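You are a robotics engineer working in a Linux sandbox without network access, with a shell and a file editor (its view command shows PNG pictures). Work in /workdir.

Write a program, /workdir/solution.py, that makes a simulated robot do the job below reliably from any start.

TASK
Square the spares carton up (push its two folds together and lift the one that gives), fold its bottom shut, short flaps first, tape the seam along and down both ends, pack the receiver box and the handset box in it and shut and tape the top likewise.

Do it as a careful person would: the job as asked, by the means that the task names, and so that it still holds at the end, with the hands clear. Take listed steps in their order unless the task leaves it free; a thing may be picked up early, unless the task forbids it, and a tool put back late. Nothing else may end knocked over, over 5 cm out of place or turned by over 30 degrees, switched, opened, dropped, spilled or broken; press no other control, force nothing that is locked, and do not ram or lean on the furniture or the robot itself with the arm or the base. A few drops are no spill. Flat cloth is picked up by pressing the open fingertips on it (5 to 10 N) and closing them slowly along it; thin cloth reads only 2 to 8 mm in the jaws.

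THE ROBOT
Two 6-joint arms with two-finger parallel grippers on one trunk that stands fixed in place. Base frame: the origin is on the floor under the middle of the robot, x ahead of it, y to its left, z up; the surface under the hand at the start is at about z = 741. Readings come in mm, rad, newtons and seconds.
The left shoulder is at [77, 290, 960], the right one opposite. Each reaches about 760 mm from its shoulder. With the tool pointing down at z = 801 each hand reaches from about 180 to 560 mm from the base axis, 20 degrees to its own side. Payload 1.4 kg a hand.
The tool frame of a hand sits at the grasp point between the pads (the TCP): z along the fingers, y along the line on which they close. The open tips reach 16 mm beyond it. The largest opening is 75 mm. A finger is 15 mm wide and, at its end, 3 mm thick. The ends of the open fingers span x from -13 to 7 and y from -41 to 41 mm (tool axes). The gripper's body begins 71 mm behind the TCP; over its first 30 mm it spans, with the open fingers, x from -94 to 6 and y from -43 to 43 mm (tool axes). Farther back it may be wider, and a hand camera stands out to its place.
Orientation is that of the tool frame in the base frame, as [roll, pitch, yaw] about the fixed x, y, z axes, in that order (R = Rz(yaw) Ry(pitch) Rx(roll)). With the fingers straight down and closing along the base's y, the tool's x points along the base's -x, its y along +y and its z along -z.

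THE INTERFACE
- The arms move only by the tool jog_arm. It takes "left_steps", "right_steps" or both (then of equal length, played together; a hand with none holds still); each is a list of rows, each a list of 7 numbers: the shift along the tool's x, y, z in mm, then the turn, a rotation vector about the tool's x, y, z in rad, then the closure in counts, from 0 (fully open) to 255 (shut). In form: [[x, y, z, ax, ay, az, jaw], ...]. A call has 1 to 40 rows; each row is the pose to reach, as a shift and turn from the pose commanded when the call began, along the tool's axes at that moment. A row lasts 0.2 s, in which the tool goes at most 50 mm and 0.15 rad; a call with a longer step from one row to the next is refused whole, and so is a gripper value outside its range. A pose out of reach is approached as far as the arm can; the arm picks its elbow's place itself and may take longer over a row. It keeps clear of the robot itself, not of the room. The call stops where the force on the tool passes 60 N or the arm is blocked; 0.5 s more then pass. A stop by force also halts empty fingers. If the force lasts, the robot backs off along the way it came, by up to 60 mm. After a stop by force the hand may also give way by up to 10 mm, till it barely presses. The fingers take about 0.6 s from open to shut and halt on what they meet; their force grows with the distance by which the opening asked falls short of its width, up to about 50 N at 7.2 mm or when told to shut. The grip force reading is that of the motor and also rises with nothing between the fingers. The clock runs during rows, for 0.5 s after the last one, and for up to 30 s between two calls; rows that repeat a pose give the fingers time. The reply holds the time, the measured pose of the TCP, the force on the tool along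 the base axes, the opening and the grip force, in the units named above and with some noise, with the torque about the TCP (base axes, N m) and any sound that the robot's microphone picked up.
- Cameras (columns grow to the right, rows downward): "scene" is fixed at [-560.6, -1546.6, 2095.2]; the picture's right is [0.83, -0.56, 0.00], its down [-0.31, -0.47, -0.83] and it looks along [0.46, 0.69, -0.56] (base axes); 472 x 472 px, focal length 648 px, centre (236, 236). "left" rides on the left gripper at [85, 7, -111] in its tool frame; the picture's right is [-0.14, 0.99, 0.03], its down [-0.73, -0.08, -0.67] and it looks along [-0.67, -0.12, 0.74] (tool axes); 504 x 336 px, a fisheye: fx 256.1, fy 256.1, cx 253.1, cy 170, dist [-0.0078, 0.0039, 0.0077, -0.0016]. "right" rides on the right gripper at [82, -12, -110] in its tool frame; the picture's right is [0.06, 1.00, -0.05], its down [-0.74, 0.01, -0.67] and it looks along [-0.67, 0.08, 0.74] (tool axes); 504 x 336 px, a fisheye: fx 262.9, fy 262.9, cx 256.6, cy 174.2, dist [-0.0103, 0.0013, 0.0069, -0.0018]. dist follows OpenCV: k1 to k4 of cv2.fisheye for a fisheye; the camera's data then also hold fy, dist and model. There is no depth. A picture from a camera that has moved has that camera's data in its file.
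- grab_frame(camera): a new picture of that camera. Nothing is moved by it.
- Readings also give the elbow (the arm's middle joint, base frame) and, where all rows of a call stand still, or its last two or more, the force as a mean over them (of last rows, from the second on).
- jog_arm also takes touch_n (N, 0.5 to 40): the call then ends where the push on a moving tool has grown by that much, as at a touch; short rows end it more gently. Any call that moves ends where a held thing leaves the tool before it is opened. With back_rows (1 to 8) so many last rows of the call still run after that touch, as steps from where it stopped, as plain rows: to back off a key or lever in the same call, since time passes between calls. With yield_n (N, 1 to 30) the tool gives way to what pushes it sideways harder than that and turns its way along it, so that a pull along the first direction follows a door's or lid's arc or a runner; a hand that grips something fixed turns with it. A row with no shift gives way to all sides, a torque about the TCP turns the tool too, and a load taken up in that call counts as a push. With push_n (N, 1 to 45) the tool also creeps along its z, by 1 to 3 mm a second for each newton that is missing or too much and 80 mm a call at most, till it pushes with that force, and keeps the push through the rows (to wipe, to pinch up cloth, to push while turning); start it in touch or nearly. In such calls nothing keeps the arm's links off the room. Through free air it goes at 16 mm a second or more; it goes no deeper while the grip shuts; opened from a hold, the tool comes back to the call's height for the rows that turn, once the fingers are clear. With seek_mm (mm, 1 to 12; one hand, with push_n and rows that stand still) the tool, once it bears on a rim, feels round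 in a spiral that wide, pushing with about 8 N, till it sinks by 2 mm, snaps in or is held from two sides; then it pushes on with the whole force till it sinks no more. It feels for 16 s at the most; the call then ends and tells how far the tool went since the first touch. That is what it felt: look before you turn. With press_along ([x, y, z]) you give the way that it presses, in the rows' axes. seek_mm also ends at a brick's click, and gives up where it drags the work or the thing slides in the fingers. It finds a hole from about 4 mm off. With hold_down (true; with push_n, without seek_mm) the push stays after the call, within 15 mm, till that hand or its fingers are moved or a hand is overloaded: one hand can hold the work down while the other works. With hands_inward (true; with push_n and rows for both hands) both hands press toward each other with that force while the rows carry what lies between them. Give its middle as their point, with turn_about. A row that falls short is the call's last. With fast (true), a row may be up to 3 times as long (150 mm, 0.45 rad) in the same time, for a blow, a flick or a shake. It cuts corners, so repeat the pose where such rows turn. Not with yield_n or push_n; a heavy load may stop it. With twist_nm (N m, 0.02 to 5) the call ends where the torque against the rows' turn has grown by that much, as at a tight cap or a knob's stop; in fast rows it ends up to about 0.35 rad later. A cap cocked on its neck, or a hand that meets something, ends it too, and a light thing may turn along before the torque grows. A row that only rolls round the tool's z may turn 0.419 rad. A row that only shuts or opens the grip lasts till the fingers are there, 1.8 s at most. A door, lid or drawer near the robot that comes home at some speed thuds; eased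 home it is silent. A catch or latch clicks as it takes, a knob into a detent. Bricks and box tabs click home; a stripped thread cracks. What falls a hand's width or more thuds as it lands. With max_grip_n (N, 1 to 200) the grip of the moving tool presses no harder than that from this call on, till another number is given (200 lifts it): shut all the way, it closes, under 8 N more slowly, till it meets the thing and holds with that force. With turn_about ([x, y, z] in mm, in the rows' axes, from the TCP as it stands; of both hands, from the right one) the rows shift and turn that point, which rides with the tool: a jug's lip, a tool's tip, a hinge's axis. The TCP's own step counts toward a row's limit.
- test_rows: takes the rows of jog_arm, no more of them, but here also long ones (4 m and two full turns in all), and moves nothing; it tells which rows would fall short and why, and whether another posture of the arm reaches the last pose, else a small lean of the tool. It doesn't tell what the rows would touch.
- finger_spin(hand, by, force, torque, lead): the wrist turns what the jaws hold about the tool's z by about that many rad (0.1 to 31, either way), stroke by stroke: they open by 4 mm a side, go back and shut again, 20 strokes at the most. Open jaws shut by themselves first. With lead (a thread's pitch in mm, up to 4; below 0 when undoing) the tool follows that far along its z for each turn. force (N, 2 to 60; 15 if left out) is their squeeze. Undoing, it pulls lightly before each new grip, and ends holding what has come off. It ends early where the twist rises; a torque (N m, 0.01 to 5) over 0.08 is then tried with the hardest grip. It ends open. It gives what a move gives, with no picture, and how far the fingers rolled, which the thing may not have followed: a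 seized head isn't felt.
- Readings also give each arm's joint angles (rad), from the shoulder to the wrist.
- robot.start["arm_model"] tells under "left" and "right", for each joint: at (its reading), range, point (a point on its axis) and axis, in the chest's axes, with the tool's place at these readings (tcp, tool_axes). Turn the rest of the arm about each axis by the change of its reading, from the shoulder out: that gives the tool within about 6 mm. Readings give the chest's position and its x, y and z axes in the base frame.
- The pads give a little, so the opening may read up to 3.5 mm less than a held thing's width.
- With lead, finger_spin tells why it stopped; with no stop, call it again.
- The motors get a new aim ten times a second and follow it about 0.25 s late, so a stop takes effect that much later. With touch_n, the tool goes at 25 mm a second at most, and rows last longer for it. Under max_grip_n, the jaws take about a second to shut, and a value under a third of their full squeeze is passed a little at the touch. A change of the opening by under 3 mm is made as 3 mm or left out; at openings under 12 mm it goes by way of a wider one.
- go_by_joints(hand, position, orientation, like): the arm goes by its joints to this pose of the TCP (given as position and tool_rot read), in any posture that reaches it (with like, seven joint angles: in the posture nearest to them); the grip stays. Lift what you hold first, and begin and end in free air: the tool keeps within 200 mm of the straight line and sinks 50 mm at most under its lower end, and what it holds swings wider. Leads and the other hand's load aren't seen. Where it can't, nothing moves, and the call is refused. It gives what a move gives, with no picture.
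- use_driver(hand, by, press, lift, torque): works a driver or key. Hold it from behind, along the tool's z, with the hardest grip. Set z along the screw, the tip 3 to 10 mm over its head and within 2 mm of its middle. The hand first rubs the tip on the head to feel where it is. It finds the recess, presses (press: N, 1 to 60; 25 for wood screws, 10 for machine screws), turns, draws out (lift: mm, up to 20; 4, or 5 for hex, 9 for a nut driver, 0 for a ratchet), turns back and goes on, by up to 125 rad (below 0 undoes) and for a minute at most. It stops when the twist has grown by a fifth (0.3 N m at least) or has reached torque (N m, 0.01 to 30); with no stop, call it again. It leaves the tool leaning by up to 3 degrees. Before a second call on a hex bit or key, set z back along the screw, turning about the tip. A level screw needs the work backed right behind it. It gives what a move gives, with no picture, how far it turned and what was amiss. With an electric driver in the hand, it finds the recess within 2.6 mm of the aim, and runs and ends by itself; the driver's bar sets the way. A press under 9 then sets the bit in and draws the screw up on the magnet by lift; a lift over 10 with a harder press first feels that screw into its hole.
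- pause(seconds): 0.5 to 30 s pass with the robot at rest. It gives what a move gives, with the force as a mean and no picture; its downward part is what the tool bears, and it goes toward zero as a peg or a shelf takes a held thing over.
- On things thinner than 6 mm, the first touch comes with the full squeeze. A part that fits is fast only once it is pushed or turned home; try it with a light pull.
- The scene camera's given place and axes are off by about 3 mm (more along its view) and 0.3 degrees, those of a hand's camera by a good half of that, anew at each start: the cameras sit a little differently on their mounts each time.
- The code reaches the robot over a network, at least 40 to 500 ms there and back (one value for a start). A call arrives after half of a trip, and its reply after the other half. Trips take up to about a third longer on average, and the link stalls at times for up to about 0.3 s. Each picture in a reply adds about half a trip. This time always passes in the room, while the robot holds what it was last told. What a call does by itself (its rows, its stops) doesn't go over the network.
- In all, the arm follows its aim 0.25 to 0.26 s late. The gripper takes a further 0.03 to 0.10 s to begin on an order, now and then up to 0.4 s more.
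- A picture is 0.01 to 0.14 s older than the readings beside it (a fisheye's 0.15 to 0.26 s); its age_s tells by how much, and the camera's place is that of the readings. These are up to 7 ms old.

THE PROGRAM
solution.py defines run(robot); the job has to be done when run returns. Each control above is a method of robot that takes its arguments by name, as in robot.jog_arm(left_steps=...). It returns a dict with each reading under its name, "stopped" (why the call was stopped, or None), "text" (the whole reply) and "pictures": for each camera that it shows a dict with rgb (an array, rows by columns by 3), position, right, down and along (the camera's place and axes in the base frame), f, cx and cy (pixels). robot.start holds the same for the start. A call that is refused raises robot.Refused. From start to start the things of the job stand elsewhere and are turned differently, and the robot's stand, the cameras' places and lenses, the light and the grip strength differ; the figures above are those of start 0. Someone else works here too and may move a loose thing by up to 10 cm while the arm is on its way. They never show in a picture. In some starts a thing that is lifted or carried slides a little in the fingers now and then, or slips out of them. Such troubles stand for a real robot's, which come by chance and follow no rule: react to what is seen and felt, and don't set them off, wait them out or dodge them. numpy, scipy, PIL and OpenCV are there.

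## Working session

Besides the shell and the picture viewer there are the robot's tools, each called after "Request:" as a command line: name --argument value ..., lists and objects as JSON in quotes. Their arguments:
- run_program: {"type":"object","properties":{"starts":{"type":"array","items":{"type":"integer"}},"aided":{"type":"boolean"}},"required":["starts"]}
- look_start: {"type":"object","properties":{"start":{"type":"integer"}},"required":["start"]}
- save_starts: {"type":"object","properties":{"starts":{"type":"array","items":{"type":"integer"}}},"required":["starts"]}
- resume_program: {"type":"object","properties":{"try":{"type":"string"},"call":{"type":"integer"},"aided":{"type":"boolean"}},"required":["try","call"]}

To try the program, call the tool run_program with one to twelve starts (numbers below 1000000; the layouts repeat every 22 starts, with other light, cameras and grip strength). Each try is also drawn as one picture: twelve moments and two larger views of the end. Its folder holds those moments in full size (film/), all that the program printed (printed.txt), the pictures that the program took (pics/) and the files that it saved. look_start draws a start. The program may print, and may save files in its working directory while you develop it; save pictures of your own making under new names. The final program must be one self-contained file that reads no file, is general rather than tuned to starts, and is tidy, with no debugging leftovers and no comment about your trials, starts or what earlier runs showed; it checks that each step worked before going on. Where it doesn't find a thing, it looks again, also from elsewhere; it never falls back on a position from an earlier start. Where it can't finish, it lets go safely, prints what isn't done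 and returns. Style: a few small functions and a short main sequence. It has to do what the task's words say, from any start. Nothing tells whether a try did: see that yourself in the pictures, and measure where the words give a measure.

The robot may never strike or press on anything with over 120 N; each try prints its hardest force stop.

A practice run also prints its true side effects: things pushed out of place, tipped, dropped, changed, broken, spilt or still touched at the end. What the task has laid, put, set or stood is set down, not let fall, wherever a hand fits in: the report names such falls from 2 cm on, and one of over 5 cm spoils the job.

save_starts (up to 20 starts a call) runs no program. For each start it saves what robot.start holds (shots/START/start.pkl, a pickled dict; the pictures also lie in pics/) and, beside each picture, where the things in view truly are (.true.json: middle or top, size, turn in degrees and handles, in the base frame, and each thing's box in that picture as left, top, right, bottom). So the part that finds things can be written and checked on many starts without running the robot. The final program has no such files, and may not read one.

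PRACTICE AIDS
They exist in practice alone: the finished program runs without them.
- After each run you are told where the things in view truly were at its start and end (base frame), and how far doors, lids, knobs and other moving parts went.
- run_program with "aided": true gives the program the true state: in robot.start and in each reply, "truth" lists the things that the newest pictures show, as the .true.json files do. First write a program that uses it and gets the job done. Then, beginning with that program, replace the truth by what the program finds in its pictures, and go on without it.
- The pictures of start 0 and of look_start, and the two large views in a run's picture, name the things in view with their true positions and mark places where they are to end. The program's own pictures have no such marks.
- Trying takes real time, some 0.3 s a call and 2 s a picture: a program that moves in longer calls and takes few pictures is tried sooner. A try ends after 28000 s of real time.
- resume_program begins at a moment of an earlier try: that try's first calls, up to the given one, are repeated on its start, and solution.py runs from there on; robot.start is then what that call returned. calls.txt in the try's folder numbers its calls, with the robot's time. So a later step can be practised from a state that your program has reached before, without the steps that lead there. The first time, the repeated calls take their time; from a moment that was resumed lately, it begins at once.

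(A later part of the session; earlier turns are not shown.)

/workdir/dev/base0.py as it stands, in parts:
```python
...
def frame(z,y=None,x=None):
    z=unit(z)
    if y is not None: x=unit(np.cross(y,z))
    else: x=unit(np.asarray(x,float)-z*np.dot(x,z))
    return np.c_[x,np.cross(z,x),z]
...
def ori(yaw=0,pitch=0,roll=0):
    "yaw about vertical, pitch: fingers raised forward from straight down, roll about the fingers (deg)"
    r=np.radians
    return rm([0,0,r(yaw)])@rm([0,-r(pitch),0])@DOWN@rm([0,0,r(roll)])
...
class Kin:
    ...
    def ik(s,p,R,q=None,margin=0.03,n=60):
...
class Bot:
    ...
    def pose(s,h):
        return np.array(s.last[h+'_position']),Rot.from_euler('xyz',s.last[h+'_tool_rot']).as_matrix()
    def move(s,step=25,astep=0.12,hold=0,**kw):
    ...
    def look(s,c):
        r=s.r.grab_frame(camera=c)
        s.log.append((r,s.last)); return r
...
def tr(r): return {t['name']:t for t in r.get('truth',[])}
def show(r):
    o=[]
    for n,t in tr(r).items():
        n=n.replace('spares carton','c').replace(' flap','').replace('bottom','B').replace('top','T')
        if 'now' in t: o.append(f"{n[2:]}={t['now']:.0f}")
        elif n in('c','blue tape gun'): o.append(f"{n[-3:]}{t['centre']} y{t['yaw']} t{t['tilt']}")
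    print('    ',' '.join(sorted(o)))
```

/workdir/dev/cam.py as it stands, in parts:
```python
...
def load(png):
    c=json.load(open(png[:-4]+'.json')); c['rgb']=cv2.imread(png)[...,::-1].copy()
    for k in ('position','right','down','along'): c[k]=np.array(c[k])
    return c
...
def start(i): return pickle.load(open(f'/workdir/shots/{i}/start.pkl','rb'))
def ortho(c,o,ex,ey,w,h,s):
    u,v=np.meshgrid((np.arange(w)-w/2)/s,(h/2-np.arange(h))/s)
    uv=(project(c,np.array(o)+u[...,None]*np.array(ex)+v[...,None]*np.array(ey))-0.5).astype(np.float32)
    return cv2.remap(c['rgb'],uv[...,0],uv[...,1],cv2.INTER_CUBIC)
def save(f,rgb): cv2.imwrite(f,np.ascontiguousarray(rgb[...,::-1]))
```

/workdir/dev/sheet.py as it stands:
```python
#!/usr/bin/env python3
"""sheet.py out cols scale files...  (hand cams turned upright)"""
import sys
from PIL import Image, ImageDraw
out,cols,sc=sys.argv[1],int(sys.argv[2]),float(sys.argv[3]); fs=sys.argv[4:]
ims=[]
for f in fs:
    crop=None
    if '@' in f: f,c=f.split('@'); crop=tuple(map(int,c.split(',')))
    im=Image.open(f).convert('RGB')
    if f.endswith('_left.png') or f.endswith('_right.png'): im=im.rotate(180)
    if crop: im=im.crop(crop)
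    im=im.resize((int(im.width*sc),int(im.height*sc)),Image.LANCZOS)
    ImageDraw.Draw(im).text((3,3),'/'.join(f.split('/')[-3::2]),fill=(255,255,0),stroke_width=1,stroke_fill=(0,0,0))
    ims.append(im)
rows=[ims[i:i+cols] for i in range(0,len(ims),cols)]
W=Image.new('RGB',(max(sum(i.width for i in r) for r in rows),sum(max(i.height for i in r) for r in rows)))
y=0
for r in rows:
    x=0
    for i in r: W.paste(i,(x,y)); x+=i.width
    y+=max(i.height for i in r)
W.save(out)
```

Request:
resume_program --try "005_start18" --call 22 --aided true

```text
start 18: the program ran to its end; ended at 111 s after 15 calls; force stops 0; side effects: sp carton right is still touched; sp carton left is still touched; picture: runs/006_start18/film.png
truly, at the start (base frame, mm): spares carton middle [400.0, -87.0, 737.0], turned -86.0 degrees; receiver box middle [541.0, 118.0, 754.0], turned 78.0 degrees; spares carton inside top [355.0, -90.0, 808.0], turned -86.0 degrees; handset box middle [370.0, 162.0, 751.0], turned 178.0 degrees; spares carton back wall middle [408.0, -227.0, 745.0], turned to 178.0 degrees (shut 90.0, open 0.0); spares carton back bottom flap middle [322.0, -232.0, 745.0], turned to 0.0 degrees (shut 90.0, open 0.0); spares carton front bottom flap middle [314.0, -93.0, 737.0], turned to 0.0 degrees (shut 90.0, open 0.0); spares carton left wall middle [398.0, -57.0, 743.0], turned to 2.0 degrees (shut 90.0, open 0.0); spares carton left bottom flap middle [316.0, -62.0, 743.0], turned to 0.0 degrees (shut 90.0, open 0.0); spares carton back top flap middle [494.0, -222.0, 745.0], turned to 0.0 degrees (shut 90.0, open 0.0); spares carton front top flap middle [486.0, -82.0, 737.0], turned to 0.0 degrees (shut 90.0, open 0.0); spares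 carton left top flap middle [480.0, -52.0, 743.0], turned to 0.0 degrees (shut 90.0, open 0.0); carton leaflet middle [798.0, -151.0, 868.0], turned -107.0 degrees
truly, at the end (base frame, mm): spares carton middle [401.0, -86.0, 737.0], turned -87.0 degrees; receiver box middle [541.0, 118.0, 754.0], turned 78.0 degrees; spares carton inside top [356.0, -88.0, 808.0], turned -87.0 degrees; handset box middle [370.0, 162.0, 751.0], turned 178.0 degrees; spares carton left wall middle [397.0, -8.0, 805.0], turned to 70.2 degrees (shut 90.0, open 0.0); spares carton right wall middle [407.0, -211.0, 804.0], turned to 70.2 degrees (shut 90.0, open 0.0); spares carton left bottom flap middle [314.0, -12.0, 805.0], turned to 0.0 degrees (shut 90.0, open 0.0); spares carton left top flap middle [479.0, -4.0, 805.0], turned to 0.6 degrees (shut 90.0, open 0.0); spares carton right top flap middle [490.0, -207.0, 804.0], turned to -0.0 degrees (shut 90.0, open 0.0); spares carton back wall middle [403.0, -133.0, 872.0], turned to 109.8 degrees (shut 90.0, open 0.0); spares carton right bottom flap middle [325.0, -215.0, 804.0], turned to -0.0 degrees (shut 90.0, open 0.0); spares carton back top flap middle [489.0, -129.0, 872.0], turned to 0.0 degrees (shut 90.0, open 0.0); spares carton front bottom flap middle [314.0, -90.0, 737.0], turned to 0.0 degrees (shut 90.0, open 0.0); spares carton front top flap middle [487.0, -81.0, 737.0], turned to 0.0 degrees (shut 90.0, open 0.0); spares carton back bottom flap middle [317.0, -138.0, 872.0], turned to 0.0 degrees (shut 90.0, open 0.0); blue tape gun middle [558.0, -539.0, 764.0], turned 61.0 degrees
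truly, parts that move: spares carton back wall turns from 90 (shut) to 0 (open) degrees: 178 at the start, 59.8 to 178 on the way, 109.8 at the end; spares carton back bottom flap turns from 90 (shut) to 0 (open) degrees: 0 at the start, 0 to 0 on the way, 0 at the end; spares carton front bottom flap turns from 90 (shut) to 0 (open) degrees: 0 at the start, 0 to 0 on the way, 0 at the end; spares carton left wall turns from 90 (shut) to 0 (open) degrees: 2 at the start, 2 to 120.2 on the way, 70.2 at the end; spares carton left bottom flap turns from 90 (shut) to 0 (open) degrees: 0 at the start, 0 to 0 on the way, 0 at the end; spares carton back top flap turns from 90 (shut) to 0 (open) degrees: 0 at the start, 0 to 0 on the way, 0 at the end; spares carton front top flap turns from 90 (shut) to 0 (open) degrees: 0 at the start, 0 to 0 on the way, 0 at the end; spares carton left top flap turns from 90 (shut) to 0 (open) degrees: 0 at the start, 0 to 0.6 on the way, 0.6 at the end
56 -0.5 ] F [2.4, -2.8, 5.8] q [-0.058, 0.443, 0.0, 1.806, 0.922, 1.107, 1.438] []
     back B=0 back T=0 back wall=97 c[402.0, -78.0, 738.0] y-87.0 t1 front B=0 front T=0 gun[558.0, -539.0, 764.0] y61.0 t0 left B=0 left T=0 left wall=83 right B=-0 right T=-0 right wall=83
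right t 71.6 cmd [ 404.91 -157.28  875.37] err [ 7.89  3.18 11.83] [ 2.23 -1.61  0.01] F [2.0, -1.2, 3.1] q [0.087, 0.426, 0.0, 1.841, 0.834, 1.098, 1.59] []
     back B=0 back T=0 back wall=75 c[402.0, -78.0, 738.0] y-87.0 t1 front B=0 front T=0 left B=0 left T=0 left wall=105 right B=-0 right T=-0 right wall=105
right t 73.3 cmd [ 402.48 -122.51  864.38] err [ 8.12 -2.09 11.92] [ 1.04 -1.82 -0.42] F [1.1, -3.2, 3.5] q [0.176, 0.431, 0.0, 1.873, 0.75, 1.126, 1.696] []
     back B=0 back T=0 back wall=60 c[402.0, -82.0, 740.0] y-87.0 t2 front B=0 front T=0 left B=0 left T=0 left wall=120 right B=-0 right T=-0 right wall=120
right t 75.0 cmd [ 404.91 -157.28  875.37] err [3.39 8.38 6.73] [ 2.19 -1.1   0.49] F [-0.1, 1.2, 1.9] q [0.101, 0.429, 0.0, 1.861, 0.819, 1.098, 1.599] []
     back B=0 back T=0 back wall=68 c[399.0, -88.0, 737.0] y-87.0 t0 front B=0 front T=0 left B=0 left T=1 left wall=112 right B=-0 right T=-0 right wall=112
right t 77.0 cmd [ 408.31 -205.78  875.37] err [ 2.69  7.48 13.53] [ 2.51 -1.43  0.31] F [-2.6, 0.6, 3.8] q [-0.038, 0.435, 0.0, 1.826, 0.913, 1.093, 1.443] []
     back B=0 back T=0 back wall=88 c[399.0, -89.0, 737.0] y-87.0 t0 front B=0 front T=0 gun[558.0, -539.0, 764.0] y61.0 t0 left B=0 left T=1 left wall=92 right B=-0 right T=-0 right wall=92
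right t 79.1 cmd [ 411.49 -251.36  858.74] err [ 2.61  4.26 18.96] [ 2.62 -1.54 -0.43] F [-2.5, -1.3, 6.4] q [-0.175, 0.492, 0.0, 1.787, 0.955, 1.098, 1.306] []
     back B=0 back T=0 back wall=110 c[401.0, -86.0, 737.0] y-87.0 t0 front B=0 front T=0 gun[558.0, -539.0, 764.0] y61.0 t0 left B=0 left T=1 left wall=70 right B=-0 right T=-0 right wall=70
     back B=0 back T=0 back wall=110 c[401.0, -86.0, 737.0] y-87.0 t0 front B=0 front T=0 gun[558.0, -539.0, 764.0] y61.0 t0 left B=0 left T=1 left wall=70 right B=-0 right T=-0 right wall=70
     back B=0 back T=0 back wall=110 c[401.0, -86.0, 737.0] y-87.0 t0 front B=0 front T=0 gun[558.0, -539.0, 764.0] y61.0 t0 left B=0 left T=1 left wall=70 right B=-0 right T=-0 right wall=70
     back B=0 back T=0 back wall=110 c[401.0, -86.0, 737.0] y-87.0 t0 front B=0 front T=0 gun[558.0, -539.0, 764.0] y61.0 t0 left B=0 left T=1 left wall=70 right B=-0 right T=-0 right wall=70
```

```bash
cd /workdir/dev; grep -o "left wall=[0-9]*" ../runs/006_start18/printed.txt | tr '\n' ' '; cat >> base0.py <<'EOF'
_f=open('log.txt','w')
def print(*a): _f.write(' '.join(map(str,a))+'\n'); _f.flush()
EOF
cat base0.py > ../solution.py; cat >> ../solution.py <<'EOF'
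def run(robot):
    b=Bot(robot)
    a=-86; u=np.array([np.cos(np.radians(a)),np.sin(np.radians(a)),0])
    o=np.array([400,-87,735.])
    RL=ori(a,50,-90); RR=ori(a,-25)
    tip=np.array([0,0,16.])
    b.cmd={'left':(o-u*100-Z*2-RL@tip,RL),'right':(o+u*85+Z*125-RR@tip,RR)}; b.jaw={'left':255,'right':70}
    def arc(ang,r=100,d=0,step=8):
        t=np.radians(ang)
        b.move(right=(o+u*(100+d+r*np.cos(t))+Z*(r*np.sin(t))-RR@tip,RR),step=step); show(b.last)
    for ang in (105,120): arc(ang,130,-12)
    arc(135,130,-12)
    show(b.look('scene'))
    arc(120,150,0); arc(90,190,0)
    show(robot.pause(seconds=1)); show(robot.pause(seconds=5)); show(robot.pause(seconds=25))
    show(b.look('scene'))
EOF
```

```text
left wall=81 left wall=64 left wall=46 left wall=46 left wall=46 left wall=58 left wall=83 left wall=105 left wall=120 left wall=112 left wall=92 left wall=70 left wall=70 left wall=70 left wall=70 
```

Request:
resume_program --try "005_start18" --call 22 --aided true

```text
start 18: the program ran to its end; ended at 73 s after 10 calls; force stops 0; side effects: sp carton left is still touched; picture: runs/007_start18/film.png
truly, at the start (base frame, mm): spares carton middle [400.0, -87.0, 737.0], turned -86.0 degrees; receiver box middle [541.0, 118.0, 754.0], turned 78.0 degrees; spares carton inside top [355.0, -90.0, 808.0], turned -86.0 degrees; handset box middle [370.0, 162.0, 751.0], turned 178.0 degrees; spares carton back wall middle [408.0, -227.0, 745.0], turned to 178.0 degrees (shut 90.0, open 0.0); spares carton back bottom flap middle [322.0, -232.0, 745.0], turned to 0.0 degrees (shut 90.0, open 0.0); spares carton front bottom flap middle [314.0, -93.0, 737.0], turned to 0.0 degrees (shut 90.0, open 0.0); spares carton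 left wall middle [398.0, -57.0, 743.0], turned to 2.0 degrees (shut 90.0, open 0.0); spares carton left bottom flap middle [316.0, -62.0, 743.0], turned to 0.0 degrees (shut 90.0, open 0.0); spares carton back top flap middle [494.0, -222.0, 745.0], turned to 0.0 degrees (shut 90.0, open 0.0); spares carton front top flap middle [486.0, -82.0, 737.0], turned to 0.0 degrees (shut 90.0, open 0.0); spares carton left top flap middle [480.0, -52.0, 743.0], turned to 0.0 degrees (shut 90.0, open 0.0); carton leaflet middle [798.0, -151.0, 868.0], turned -107.0 degrees
truly, at the end (base frame, mm): spares carton middle [407.0, -85.0, 737.0], turned -83.0 degrees; receiver box middle [541.0, 118.0, 754.0], turned 78.0 degrees; handset box middle [370.0, 162.0, 751.0], turned 178.0 degrees; spares carton left wall middle [396.0, 6.0, 809.0], turned to 81.7 degrees (shut 90.0, open 0.0); spares carton back wall middle [410.0, -105.0, 879.0], turned to 98.3 degrees (shut 90.0, open 0.0); spares carton left bottom flap middle [314.0, -4.0, 809.0], turned to -0.0 degrees (shut 90.0, open 0.0); spares carton left top flap middle [478.0, 16.0, 809.0], turned to 1.4 degrees (shut 90.0, open 0.0); spares carton back bottom flap middle [324.0, -116.0, 879.0], turned to 0.0 degrees (shut 90.0, open 0.0); spares carton right wall middle [422.0, -196.0, 808.0], turned to 81.7 degrees (shut 90.0, open 0.0); spares carton right bottom flap middle [340.0, -206.0, 807.0], turned to -0.0 degrees (shut 90.0, open 0.0); spares carton front bottom flap middle [322.0, -95.0, 737.0], turned to 0.0 degrees (shut 90.0, open 0.0); spares carton back top flap middle [496.0, -94.0, 879.0], turned to -0.2 degrees (shut 90.0, open 0.0); spares carton right top flap middle [503.0, -185.0, 807.0], turned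 to -0.0 degrees (shut 90.0, open 0.0); blue tape gun middle [558.0, -539.0, 764.0], turned 61.0 degrees; carton leaflet middle [798.0, -151.0, 868.0], turned -107.0 degrees
truly, parts that move: spares carton back wall turns from 90 (shut) to 0 (open) degrees: 178 at the start, 45 to 178 on the way, 98.3 at the end; spares carton back bottom flap turns from 90 (shut) to 0 (open) degrees: 0 at the start, 0 to 0 on the way, 0 at the end; spares carton front bottom flap turns from 90 (shut) to 0 (open) degrees: 0 at the start, 0 to 0 on the way, 0 at the end; spares carton left wall turns from 90 (shut) to 0 (open) degrees: 2 at the start, 2 to 135 on the way, 81.7 at the end; spares carton left bottom flap turns from 90 (shut) to 0 (open) degrees: 0 at the start, 0 to 0 on the way, -0 at the end; spares carton back top flap turns from 90 (shut) to 0 (open) degrees: 0 at the start, -0.2 to 0 on the way, -0.2 at the end; spares carton front top flap turns from 90 (shut) to 0 (open) degrees: 0 at the start, 0 to 0 on the way, 0 at the end; spares carton left top flap turns from 90 (shut) to 0 (open) degrees: 0 at the start, 0 to 2.7 on the way, 1.4 at the end
```

```bash
cd /workdir; R=$(ls -d runs/* | tail -1); grep -o "c\[.*t[0-9]* front B\|left wall=[0-9]*\|^right.*F \[[^]]*\]" $R/log.txt | tr '\n' ' ' | sed 's/right t/\n/g'
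```

```text
 31.0 cmd [ 404.26 -147.97  875.07] err [ 8.34  3.17 10.33] [ 2.23 -1.61  0.01] F [2.2, -1.7, 4.6] c[403.0, -78.0, 738.0] y-87.0 t1 front B left wall=109 
 32.7 cmd [ 402.08 -116.69  862.08] err [ 8.92 -4.31 10.62] [ 0.39 -1.77 -0.65] F [-0.2, -2.7, 3.1] c[403.0, -86.0, 741.0] y-87.0 t3 front B left wall=124 
 34.4 cmd [400.2  -89.83 841.42] err [ 12.9  -20.47  19.38] [-0.43 -1.78 -1.81] F [-2.2, -13.1, 12.0] c[402.0, -96.0, 745.0] y-87.0 t5 front B left wall=135 c[402.0, -96.0, 745.0] y-87.0 t5 front B left wall=135 
 36.5 cmd [ 402.22 -118.68  879.4 ] err [-2.12 -1.52 -6.8 ] [-1.06  1.11 -0.36] F [-1.5, -1.1, -1.3] c[403.0, -89.0, 742.0] y-87.0 t3 front B left wall=127 
 39.7 cmd [ 407.45 -193.5   939.5 ] err [-1.95  0.1  -7.8 ] [-0.9   1.22  0.09] F [0.3, 0.3, -1.8] c[409.0, -78.0, 737.0] y-84.0 t0 front B left wall=82 c[409.0, -79.0, 737.0] y-84.0 t0 front B left wall=82 c[409.0, -80.0, 737.0] y-84.0 t0 front B left wall=82 c[407.0, -85.0, 737.0] y-83.0 t0 front B left wall=82 c[407.0, -85.0, 737.0] y-83.0 t0 front B left wall=82 
```

```bash
cd /workdir/dev && python3 -c "
from cam import *
from scipy.spatial.transform import Rotation as Rot
L=pickle.load(open('../runs/004_start0/log.pkl','rb'))
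def tool(r,last,h):
    c=dict(r['pictures'][h]); p=np.array(last[h+'_position']); R=Rot.from_euler('xyz',last[h+'_tool_rot']).as_matrix()
    c['position']=R.T@(c['position']-p)
    for k in ('right','down','along'): c[k]=R.T@c[k]
    c['rgb']=(255*np.clip(c['rgb']/160.,0,1)**.7).astype(np.uint8)
    return c
out=[]
c=tool(*L[1],'right'); print(c['position'])
for y in (37.5,-37.5):
    im=ortho(c,[-40,y,-30],[1,0,0],[0,0,-1],480,440,4)
    for x in range(-100,21,20): cv2.line(im,(240+4*(x+40),0),(240+4*(x+40),440),(255,255,0) if x else (255,0,0),1)
    for z in range(-80,21,20): cv2.line(im,(0,220+4*(z+30)),(480,220+4*(z+30)),(255,255,0) if z else (255,0,0),1)
    out.append(im)
im=ortho(c,[6,0,-30],[0,1,0],[0,0,-1],640,440,4)
for x in range(-80,81,20): cv2.line(im,(320+4*x,0),(320+4*x,440),(255,255,0) if x else (255,0,0),1)
for z in range(-80,21,20): cv2.line(im,(0,220+4*(z+30)),(640,220+4*(z+30)),(255,255,0) if z else (255,0,0),1)
out.append(im)
top=np.hstack(out); out=[]
for i,h in [(10,'right'),(21,'right'),(3,'right'),(19,'left')]:
    s=start(i); p=np.array(s[h+'_position']); R=Rot.from_euler('xyz',s[h+'_tool_rot']).as_matrix()
    im=ortho(s['pictures']['scene'],p+R@[-10,0,-130],R[:,0],-R[:,2],400,480,1.3)
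    for x in range(-150,121,50): cv2.line(im,(int(200+1.3*(x+10)),0),(int(200+1.3*(x+10)),480),(255,255,0) if x else (255,0,0),1)
    for z in range(-300,21,50): cv2.line(im,(0,int(240+1.3*(z+130))),(400,int(240+1.3*(z+130))),(255,255,0) if z else (255,0,0),1)
    out.append(im)
save('../v/a.png',np.vstack([top,np.hstack(out)]))
"
```

```text
[  81.54235776  -11.53429605 -110.65402797]
```

View /workdir/v/a.png

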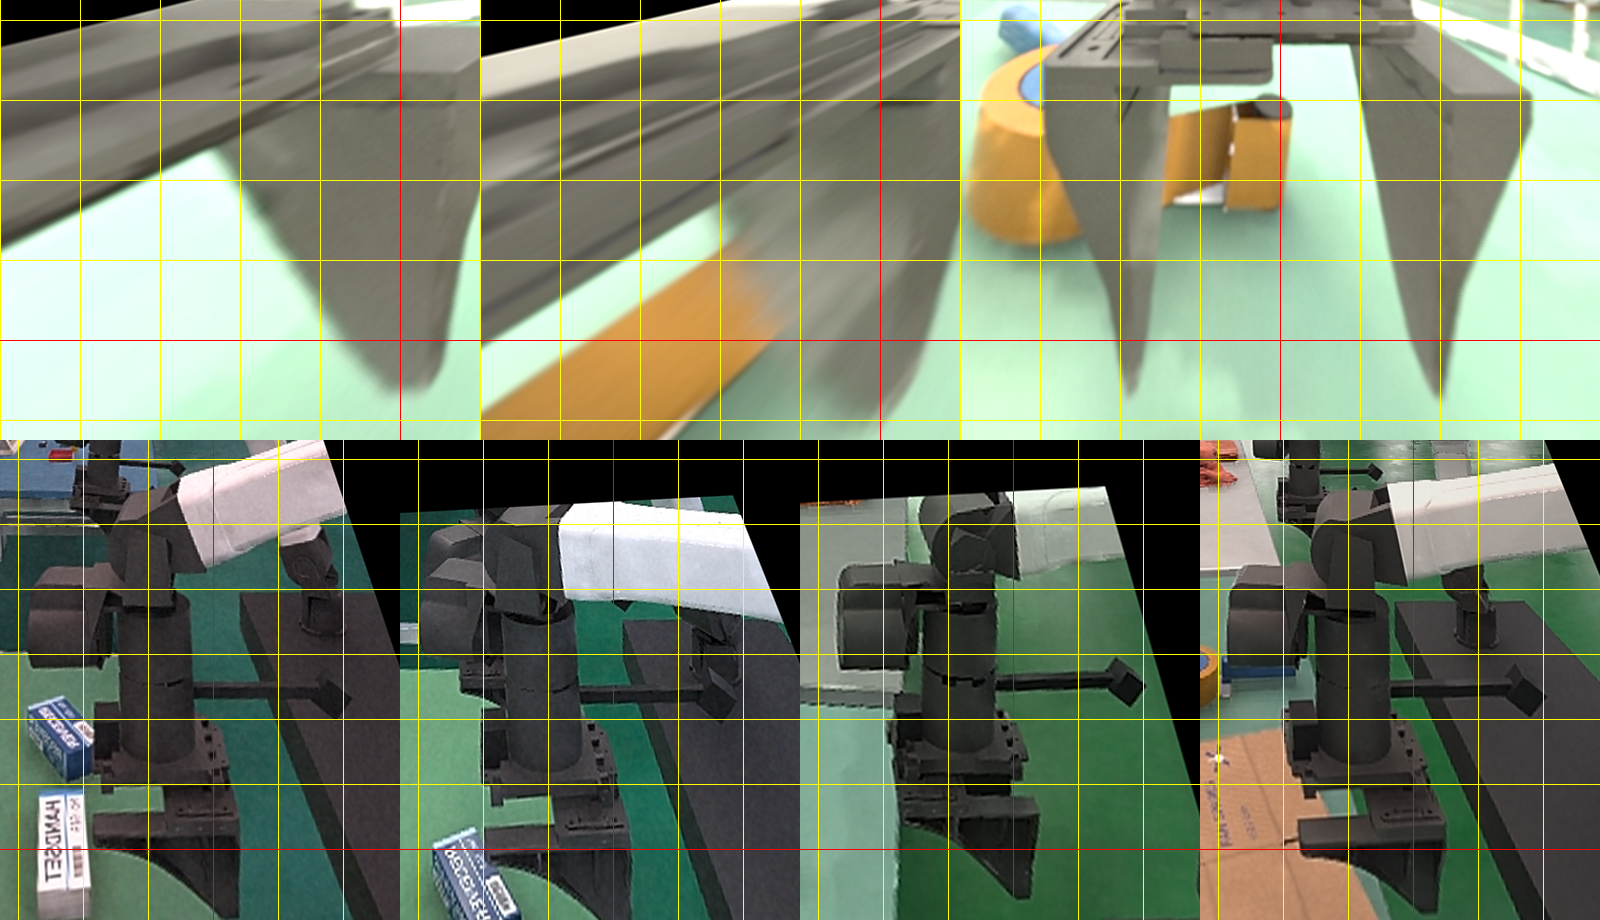

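```bash
cd /workdir/dev && cat >> base0.py <<'EOF'
def settle(b,h,p,R,n=2,**kw):
    b.move(**{h:(p,R)},**kw)
    for _ in range(n):
        pm,Rm=b.pose(h); pc,Rc=b.cmd[h]
        b.move(**{h:(pc+p-pm,R@Rm.T@Rc)})
def hv(a): return np.array([np.cos(np.radians(a)),np.sin(np.radians(a)),0])
def gunR(d,n):
    n=np.radians(n); gx=-Z*np.cos(n)+d*np.sin(n); gz=np.cross(Z,d)
    return np.c_[gx,np.cross(gz,gx),gz]
def graspG(tau,x=-192,z=-3):
    t=np.radians(tau)
    return np.array([x,34,z]),frame([np.sin(t),0,-np.cos(t)],y=[0,1,0])
EOF
cat > t1.py <<'EOF'
exec(open('base0.py').read().replace("def print","def _p"))
s=pickle.load(open('../shots/19/start.pkl','rb')); k=Kin(s,'right')
for tau in (30,45):
  pg,Rg=graspG(tau)
  for pos in ([480,-100,765],[450,-100,920]):
    for da in (150,180,210,240,270):
        o=[]
        for n in (-70,-50,-30,0,30,50):
            G=gunR(hv(da),n); q,e=k.ik(np.array(pos)+G@pg,G@Rg,[0,.7,1.5,.3,1.57,1.]); o.append('%4d'%np.degrees(q[5])+('!' if e>1 else ' '))
        print(tau,pos,da,*o)
EOF
python3 t1.py
```

```text
30 [480, -100, 765] 150  110!  116!  116!  116!  116!  116!
30 [480, -100, 765] 180   95!   98    99    99   101!  105!
30 [480, -100, 765] 210  -28     8    30    54!   73!   86!
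30 [480, -100, 765] 240  -54!  -30!   -3!   30!   58!   74!
30 [480, -100, 765] 270  -67!  -42!  -19!   14!   45!   64!
30 [450, -100, 920] 150  111   116!  116!  116!  116!  116!
30 [450, -100, 920] 180   96    99   100    99   102!  105!
30 [450, -100, 920] 210  -30!    7!   30!   64!   76!   88!
30 [450, -100, 920] 240  -58!  -29!   -2!   33!   60!   76!
30 [450, -100, 920] 270  -69!  -41!  -18!   16!   47!   66!
45 [480, -100, 765] 150  115!  116!  116!  116!  116!  116!
45 [480, -100, 765] 180   96!  100   101    99   100!  102!
45 [480, -100, 765] 210   25    38    49    64!   78!   87!
45 [480, -100, 765] 240  -50!  -18!    9!   38!   61!   75!
45 [480, -100, 765] 270  -62!  -37!  -13!   18!   46!   63!
45 [450, -100, 920] 150  116!  116!  116!  116!  116!  116!
45 [450, -100, 920] 180   97   101   102   100!  101!  103!
45 [450, -100, 920] 210   20    37    49!   65!   80!   89!
45 [450, -100, 920] 240  -49!  -15!   10!   41!   63!   77!
45 [450, -100, 920] 270  -63!  -38!   -9!   20!   48!   65!
```

```bash
cd /workdir/dev && cat base0.py > ../solution.py; cat >> ../solution.py <<'EOF'
def run(robot):
    b=Bot(robot)
    T=tr(robot.start); g=T['blue tape gun']; G=np.c_[hv(g['yaw']),hv(g['yaw']+90),Z]; o=np.array(g['centre'])+G@[142,-51,0]
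    pg,Rg=graspG(40)
    b.move(right=(o+G@pg+Z*80,G@Rg,60))
    settle(b,'right',o+G@pg,G@Rg,1); b.look('right')
    b.move(right=(*b.cmd['right'],255),hold=4); print(b.last['right_grip_width'],b.last['right_finger_force']); show(b.look('right'))
    p,R=b.cmd['right']
    for z in (20,40,60,100,150):
        b.move(right=(p+Z*z,R),hold=2); show(b.last); print(b.last['right_moment'])
    show(b.look('scene'))
    show(robot.pause(seconds=20))
    G=gunR(hv(190),-40); o=np.array([540,-80,860.])
    b.move(right=(o+G@pg+Z*20,G@Rg)); show(b.last)
    settle(b,'right',o+G@pg,G@Rg,2); show(b.last); print(b.last['right_moment'])
    show(b.look('scene')); b.look('right')
    print('want',o+G@[-142,51,0], tr(b.last)['blue tape gun'])
    b.move(left=([450,70,800],ori(-80,15),0))
    b.move(left=([450,70,745],ori(-80,15)))
    b.look('left')
    print(b.cmd)
EOF
```

```text
(no output)
```

Request:
run_program --starts '[19]' --aided true

```text
start 19: the program ran to its end; ended at 47 s after 22 calls; force stops 0; side effects: sp carton left top is still touched; sp gun is still touched; picture: runs/008_start19/film.png
truly, at the start (base frame, mm): spares carton middle [430.0, 17.0, 743.0], turned -74.0 degrees; receiver box middle [424.0, 266.0, 758.0], turned -47.0 degrees; spares carton inside top [387.0, 5.0, 814.0], turned -74.0 degrees; handset box middle [661.0, 218.0, 755.0], turned 143.0 degrees; blue tape gun middle [503.0, -358.0, 770.0], turned 2.0 degrees; spares carton left bottom flap middle [343.0, 24.0, 749.0], turned to 0.0 degrees (shut 90.0, open 0.0); spares carton left wall middle [422.0, 46.0, 749.0], turned to 2.0 degrees (shut 90.0, open 0.0); spares carton front bottom flap middle [347.0, -6.0, 743.0], turned to 0.0 degrees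 (shut 90.0, open 0.0); spares carton left top flap middle [501.0, 68.0, 749.0], turned to 0.0 degrees (shut 90.0, open 0.0); spares carton right bottom flap middle [397.0, -169.0, 745.0], turned to -0.0 degrees (shut 90.0, open 0.0); spares carton back bottom flap middle [385.0, -141.0, 751.0], turned to 0.0 degrees (shut 90.0, open 0.0); spares carton front top flap middle [513.0, 41.0, 743.0], turned to 0.0 degrees (shut 90.0, open 0.0); spares carton back wall middle [468.0, -118.0, 751.0], turned to 178.0 degrees (shut 90.0, open 0.0)
truly, at the end (base frame, mm): spares carton middle [433.0, 16.0, 743.0], turned -75.0 degrees; receiver box middle [424.0, 266.0, 758.0], turned -47.0 degrees; spares carton inside top [390.0, 4.0, 814.0], turned -75.0 degrees; handset box middle [661.0, 218.0, 755.0], turned 143.0 degrees; spares carton left wall middle [425.0, 45.0, 749.0], turned to 2.0 degrees (shut 90.0, open 0.0); spares carton left top flap middle [505.0, 67.0, 749.0], turned to 0.4 degrees (shut 90.0, open 0.0); spares carton front top flap middle [516.0, 39.0, 743.0], turned to -0.0 degrees (shut 90.0, open 0.0); blue tape gun middle [491.0, -88.0, 996.0], turned 8.0 degrees; spares carton left bottom flap middle [345.0, 23.0, 749.0], turned to 0.0 degrees (shut 90.0, open 0.0); spares carton front bottom flap middle [350.0, -7.0, 743.0], turned to 0.0 degrees (shut 90.0, open 0.0); spares carton back wall middle [470.0, -119.0, 751.0], turned to 178.0 degrees (shut 90.0, open 0.0); spares carton back top flap middle [553.0, -96.0, 751.0], turned to 0.0 degrees (shut 90.0, open 0.0); spares carton back bottom flap middle [386.0, -142.0, 751.0], turned to 0.0 degrees (shut 90.0, open 0.0)
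truly, parts that move: spares carton left bottom flap turns from 90 (shut) to 0 (open) degrees: 0 at the start, 0 to 0 on the way, 0 at the end; spares carton left wall turns from 90 (shut) to 0 (open) degrees: 2 at the start, 2 to 2 on the way, 2 at the end; spares carton front bottom flap turns from 90 (shut) to 0 (open) degrees: 0 at the start, 0 to 0 on the way, 0 at the end; spares carton left top flap turns from 90 (shut) to 0 (open) degrees: 0 at the start, 0 to 0.4 on the way, 0.4 at the end; spares carton right bottom flap turns from 90 (shut) to 0 (open) degrees: -0 at the start, -0 to -0 on the way, -0 at the end; spares carton back bottom flap turns from 90 (shut) to 0 (open) degrees: 0 at the start, 0 to 0 on the way, 0 at the end; spares carton front top flap turns from 90 (shut) to 0 (open) degrees: 0 at the start, 0 to 0 on the way, -0 at the end; spares carton back wall turns from 90 (shut) to 0 (open) degrees: 178 at the start, 178 to 178 on the way, 178 at the end
```

```bash
cd /workdir; R=$(ls -d runs/* | tail -1); sed 's/back B.*gun/gun/; s/ left B.*//; s/ q \[.*//' $R/log.txt; F=($(ls $R/pics/*.png | tail -n +4)); dev/sheet.py v/a.png 3 1 ${F[@]}
```

```text
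right t 2.4 cmd [ 453.62 -376.73  847.  ] err [ 1.78 -4.07  6.5 ] [-0.37 -0.23 -0.34] F [-0.7, -0.9, 2.8]
right t 3.9 cmd [ 453.62 -376.73  767.  ] err [ 2.68 -2.17  3.7 ] [-0.19 -0.23 -0.07] F [-0.2, -1.0, 2.6]
right t 4.8 cmd [ 450.95 -374.57  763.3 ] err [ 2.75 -2.53  3.7 ] [-0.35 -0.34 -0.22] F [-0.7, -1.6, 2.1]
right t 7.0 cmd [ 450.95 -374.57  763.3 ] err [ 2.85 -2.43  3.8 ] [-0.34 -0.46 -0.17] F [-0.5, -0.5, 2.5]
21.8 50.4
     gun[503.0, -359.0, 770.0] y2.0 t0
right t 8.6 cmd [ 450.95 -374.57  783.3 ] err [ -6.95  -0.33 -10.7 ] [0.03 1.96 0.04] F [1.0, -0.6, -5.2]
     gun[493.0, -357.0, 774.0] y1.0 t1
[-0.13, -0.05, 0.04]
right t 9.8 cmd [ 450.95 -374.57  803.3 ] err [-18.35   2.27 -21.1 ] [ 0.46  4.67 -0.04] F [-0.6, -0.3, -4.8]
     gun[481.0, -355.0, 781.0] y1.0 t4
[-0.12, 0.04, 0.05]
right t 11.1 cmd [ 450.95 -374.57  823.3 ] err [-26.65   4.27 -26.5 ] [ 0.79  6.8  -0.07] F [0.0, -0.2, -6.4]
     gun[473.0, -353.0, 793.0] y1.0 t6
[-0.05, 0.26, 0.05]
right t 12.6 cmd [ 450.95 -374.57  863.3 ] err [-24.75   3.87 -26.8 ] [ 0.66  6.62 -0.17] F [0.2, -0.3, -5.8]
     gun[475.0, -353.0, 833.0] y1.0 t6
[-0.12, 0.31, 0.03]
right t 14.1 cmd [ 450.95 -374.57  913.3 ] err [-22.75   2.37 -28.4 ] [ 0.66  6.57 -0.28] F [-0.6, -0.2, -5.1]
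     gun[477.0, -354.0, 881.0] y1.0 t6
[-0.06, 0.26, 0.01]
     gun[477.0, -354.0, 881.0] y1.0 t6
     gun[477.0, -354.0, 881.0] y1.0 t6
right t 38.8 cmd [ 443.59  -93.95 1048.94] err [  0.51  -6.45 -30.54] [-3.74  6.06 -2.37] F [5.8, -1.5, -2.8]
     gun[487.0, -101.0, 983.0] y0.0 t86
right t 39.6 cmd [ 443.59  -93.95 1028.94] err [ -2.19  -6.65 -24.44] [-3.6   5.39 -2.55] F [2.4, 0.0, -2.3]
right t 40.7 cmd [ 445.78  -87.31 1053.37] err [ -2.18  -5.49 -34.47] [-3.76  7.17 -2.85] F [-1.8, -0.7, -5.6]
right t 41.6 cmd [ 445.77  -88.46 1063.41] err [  0.13  -4.84 -36.81] [-3.7   7.35 -2.8 ] F [-2.8, 1.2, -5.6]
     gun[491.0, -88.0, 996.0] y8.0 t89
[-0.13, 0.24, -0.11]
     gun[491.0, -88.0, 996.0] y8.0 t89
want [ 488.59  -89.07 1001.56] {'name': 'blue tape gun', 'centre': [491.0, -88.0, 996.0], 'size': [307.0, 125.0, 58.0], 'yaw': 8.0, 'tilt': 89, 'foot_top_z': [837.0, 1155.0], 'handles': [[420.0, -98.0, 1058.0]]}
left t 45.3 cmd [450.  70. 800.] err [0.6 2.8 2.8] [ 0.17 -0.34  0.59] F [-4.7, 3.7, 0.2]
left t 46.6 cmd [450.  70. 745.] err [ 7.2 -2.1 23. ] [-0.41 -1.68  0.64] F [-3.2, 2.1, 7.1]
{'left': (array([450.,  70., 745.]), array([[-0.17,  0.98,  0.04],
       [ 0.95,  0.17, -0.25],
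       [-0.26, -0.  , -0.97]])), 'right': (array([ 445.77,  -88.46, 1063.41]), array([[-0.69,  0.66,  0.29],
       [ 0.48,  0.12,  0.87],
       [ 0.54,  0.74, -0.4 ]]))}
```

View /workdir/v/a.png

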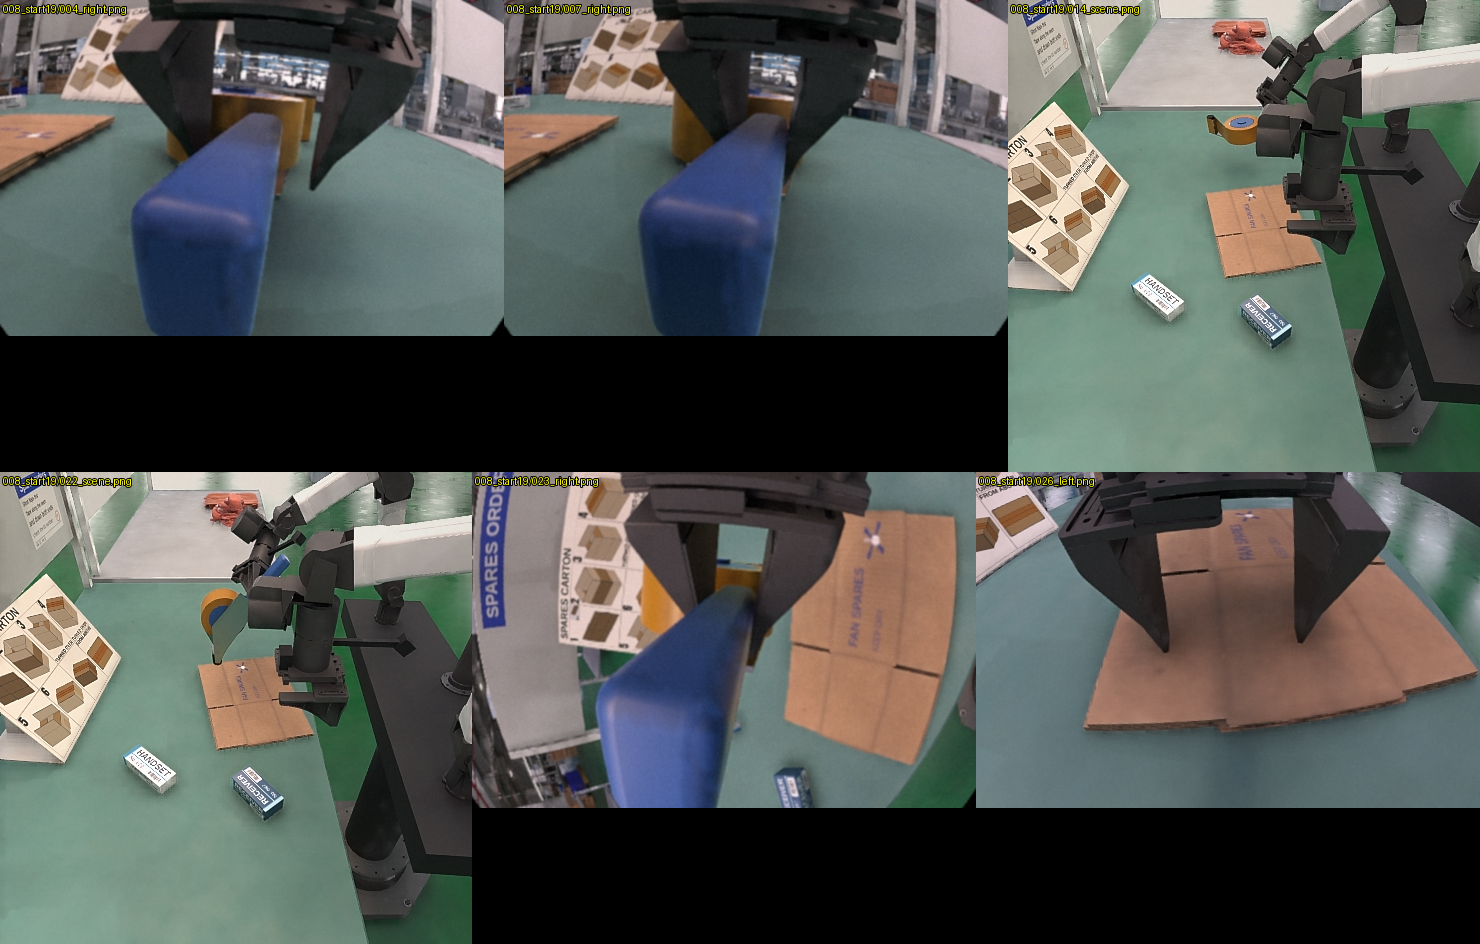

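```bash
cd /workdir/dev && cat >> base0.py <<'EOF'
def roller(b,pg,Rg):
    p,R=b.pose('right'); G=R@Rg.T; o=p-G@pg
    d=np.cross(G[:,2],Z)
    print('   ROLLER',o,'n %.1f'%np.degrees(np.arctan2(-G[2,1],-G[2,0])),'lean %.1f'%np.degrees(np.arcsin(G[2,2])),'F',b.last['right_contact_force'],'M',b.last['right_moment'],[ (t['centre'],t['foot_top_z'][0]) for n,t in tr(b.last).items() if n in('blue tape gun','spares carton')])
    return o,G
def dump(b): pickle.dump((b.cmd,b.jaw),open('cmd.pkl','wb'))
EOF
cat base0.py > ../solution.py; cat >> ../solution.py <<'EOF'
def run(robot):
    b=Bot(robot)
    pg,Rg=graspG(40)
    R=Rot.from_matrix([[-0.69,  0.66,  0.29],[ 0.48,  0.12,  0.87],[ 0.54,  0.74, -0.4 ]]).as_matrix(); p=np.array([ 445.77,  -88.46, 1063.41])
    b.cmd={'left':(np.array([450.,70,745]),ori(-80,15)),'right':(p,R)}; b.jaw={'left':0,'right':255}
    b.move(left=([440,70,790],ori(-80,35)))
    b.move(left=([440,70,735],ori(-80,35)))
    d=hv(190)
    for z in (70,85,95,105,115):
        b.move(right=(p-Z*z,R),step=10); roller(b,pg,Rg)
    b.look('left')
    for s in range(20,161,20):
        b.move(right=(p-Z*115+d*s,R),step=5); roller(b,pg,Rg)
        if s in(80,160): b.look('left')
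    b.look('scene'); b.look('right')
    for z in (95,75,55,35):
        b.move(right=(p-Z*z+d*160,R),step=5); roller(b,pg,Rg)
    b.look('left'); dump(b)
EOF
```

```text
(no output)
```

Request:
resume_program --try "008_start19" --call 22 --aided true

```text
start 19: the program ran to its end; ended at 76 s after 25 calls; force stops 0; side effects: sp carton left is still touched; sp carton left top is still touched; sp gun is still touched; picture: runs/009_start19/film.png
truly, at the start (base frame, mm): spares carton middle [430.0, 17.0, 743.0], turned -74.0 degrees; receiver box middle [424.0, 266.0, 758.0], turned -47.0 degrees; spares carton inside top [387.0, 5.0, 814.0], turned -74.0 degrees; handset box middle [661.0, 218.0, 755.0], turned 143.0 degrees; blue tape gun middle [503.0, -358.0, 770.0], turned 2.0 degrees; spares carton left bottom flap middle [343.0, 24.0, 749.0], turned to 0.0 degrees (shut 90.0, open 0.0); spares carton left wall middle [422.0, 46.0, 749.0], turned to 2.0 degrees (shut 90.0, open 0.0); spares carton front bottom flap middle [347.0, -6.0, 743.0], turned to 0.0 degrees (shut 90.0, open 0.0); spares carton left top flap middle [501.0, 68.0, 749.0], turned to 0.0 degrees (shut 90.0, open 0.0); spares carton right bottom flap middle [397.0, -169.0, 745.0], turned to -0.0 degrees (shut 90.0, open 0.0); spares carton back bottom flap middle [385.0, -141.0, 751.0], turned to 0.0 degrees (shut 90.0, open 0.0); spares carton front top flap middle [513.0, 41.0, 743.0], turned to 0.0 degrees (shut 90.0, open 0.0); spares carton back wall middle [468.0, -118.0, 751.0], turned to 178.0 degrees (shut 90.0, open 0.0)
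truly, at the end (base frame, mm): spares carton middle [441.0, 4.0, 743.0], turned -75.0 degrees; receiver box middle [424.0, 266.0, 758.0], turned -47.0 degrees; handset box middle [661.0, 218.0, 755.0], turned 143.0 degrees; spares carton left wall middle [433.0, 33.0, 749.0], turned to 2.0 degrees (shut 90.0, open 0.0); spares carton left top flap middle [513.0, 54.0, 749.0], turned to 0.3 degrees (shut 90.0, open 0.0); blue tape gun middle [329.0, -113.0, 974.0], turned 9.0 degrees; spares carton front top flap middle [524.0, 25.0, 743.0], turned to -0.0 degrees (shut 90.0, open 0.0); spares carton left bottom flap middle [353.0, 12.0, 749.0], turned to 0.0 degrees (shut 90.0, open 0.0); spares carton front bottom flap middle [357.0, -18.0, 743.0], turned to 0.0 degrees (shut 90.0, open 0.0); spares carton back wall middle [476.0, -132.0, 751.0], turned to 178.0 degrees (shut 90.0, open 0.0); spares carton back top flap middle [559.0, -110.0, 751.0], turned to 0.5 degrees (shut 90.0, open 0.0); spares carton back bottom flap middle [392.0, -153.0, 751.0], turned to 0.0 degrees (shut 90.0, open 0.0)
truly, parts that move: spares carton left bottom flap turns from 90 (shut) to 0 (open) degrees: 0 at the start, 0 to 0 on the way, 0 at the end; spares carton left wall turns from 90 (shut) to 0 (open) degrees: 2 at the start, 2 to 2 on the way, 2 at the end; spares carton front bottom flap turns from 90 (shut) to 0 (open) degrees: 0 at the start, 0 to 0 on the way, 0 at the end; spares carton left top flap turns from 90 (shut) to 0 (open) degrees: 0 at the start, 0 to 0.4 on the way, 0.3 at the end; spares carton right bottom flap turns from 90 (shut) to 0 (open) degrees: -0 at the start, -0 to -0 on the way, -0 at the end; spares carton back bottom flap turns from 90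 (shut) to 0 (open) degrees: 0 at the start, 0 to 0 on the way, 0 at the end; spares carton front top flap turns from 90 (shut) to 0 (open) degrees: 0 at the start, 0 to 0 on the way, -0 at the end; spares carton back wall turns from 90 (shut) to 0 (open) degrees: 178 at the start, 178 to 178 on the way, 178 at the end
```

```bash
cd /workdir; R=$(ls -d runs/* | tail -1); grep "ROLLER\|TEXT" $R/log.txt; F=($(ls $R/pics/*.png | tail -n 6)); dev/sheet.py v/a.png 3 1 ${F[@]}
```

```text
   ROLLER [544.97 -78.92 804.97] n -41.6 lean -0.1 F [-0.2, -1.0, -2.2] M [-0.14, 0.32, -0.09] [([440.0, 4.0, 743.0], 741.0), ([489.0, -88.0, 943.0], 786.0)]
   ROLLER [543.47 -78.32 789.17] n -41.6 lean -0.1 F [-0.4, 0.3, -2.4] M [-0.1, 0.33, -0.02] [([440.0, 4.0, 743.0], 741.0), ([488.0, -88.0, 927.0], 770.0)]
   ROLLER [544.22 -77.23 780.7 ] n -41.7 lean -0.1 F [0.5, -0.2, -0.4] M [-0.1, 0.33, -0.03] [([440.0, 4.0, 743.0], 741.0), ([489.0, -88.0, 919.0], 761.0)]
   ROLLER [543.72 -76.88 770.44] n -41.7 lean -0.1 F [0.5, -1.1, -3.1] M [-0.07, 0.31, -0.01] [([440.0, 4.0, 743.0], 741.0), ([489.0, -88.0, 908.0], 751.0)]
   ROLLER [548.04 -76.25 766.78] n -42.8 lean -0.2 F [-1.0, -0.1, -0.5] M [-0.11, 0.29, -0.08] [([440.0, 4.0, 743.0], 741.0), ([490.0, -87.0, 904.0], 748.0)]
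   ROLLER [531.75 -74.36 767.33] n -43.6 lean -0.7 F [3.3, -0.5, -3.8] M [-0.06, 0.11, -0.03] [([440.0, 4.0, 743.0], 741.0), ([472.0, -88.0, 903.0], 748.0)]
   ROLLER [511.21 -77.44 767.16] n -43.5 lean -0.7 F [2.4, 0.4, -3.6] M [-0.04, 0.15, -0.02] [([440.0, 4.0, 743.0], 741.0), ([452.0, -90.0, 903.0], 748.0)]
   ROLLER [491.65 -80.83 767.06] n -43.6 lean -0.7 F [2.4, 0.0, -2.6] M [-0.09, 0.12, -0.04] [([440.0, 4.0, 743.0], 741.0), ([432.0, -93.0, 903.0], 748.0)]
   ROLLER [471.35 -85.98 767.21] n -43.2 lean -0.7 F [2.7, -0.4, -4.0] M [-0.06, 0.19, -0.08] [([440.0, 4.0, 743.0], 741.0), ([412.0, -98.0, 904.0], 748.0)]
   ROLLER [450.77 -90.25 767.27] n -42.9 lean -0.6 F [4.0, 0.8, -4.9] M [-0.1, 0.19, -0.04] [([440.0, 4.0, 743.0], 741.0), ([393.0, -102.0, 904.0], 748.0)]
   ROLLER [428.58 -92.98 767.14] n -42.6 lean -0.6 F [3.8, 1.3, -3.2] M [-0.1, 0.21, -0.09] [([440.0, 4.0, 743.0], 741.0), ([371.0, -105.0, 904.0], 748.0)]
   ROLLER [409.77 -97.31 766.97] n -42.8 lean -0.5 F [2.9, -0.4, -4.2] M [-0.13, 0.2, -0.09] [([440.0, 4.0, 743.0], 741.0), ([352.0, -109.0, 904.0], 748.0)]
   ROLLER [ 390.43 -100.63  766.78] n -42.5 lean -0.4 F [2.0, 0.8, -5.1] M [-0.07, 0.2, -0.07] [([440.0, 4.0, 743.0], 741.0), ([333.0, -112.0, 904.0], 748.0)]
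   ROLLER [ 382.97 -101.43  779.73] n -41.3 lean -0.5 F [-0.1, 0.8, -4.9] M [-0.05, 0.23, -0.02] [([440.0, 4.0, 743.0], 741.0), ([328.0, -113.0, 918.0], 761.0)]
   ROLLER [ 382.8  -101.67  798.06] n -41.2 lean -0.5 F [0.6, 1.0, -5.6] M [-0.02, 0.24, -0.06] [([440.0, 4.0, 743.0], 741.0), ([328.0, -113.0, 936.0], 778.0)]
   ROLLER [ 383.3  -101.67  818.16] n -41.2 lean -0.5 F [0.1, 1.4, -5.8] M [-0.03, 0.2, -0.05] [([440.0, 4.0, 743.0], 741.0), ([329.0, -113.0, 956.0], 798.0)]
   ROLLER [ 383.13 -101.33  836.15] n -41.0 lean -0.6 F [-0.4, 1.0, -6.3] M [-0.03, 0.26, -0.02] [([440.0, 4.0, 743.0], 741.0), ([329.0, -113.0, 974.0], 817.0)]
```

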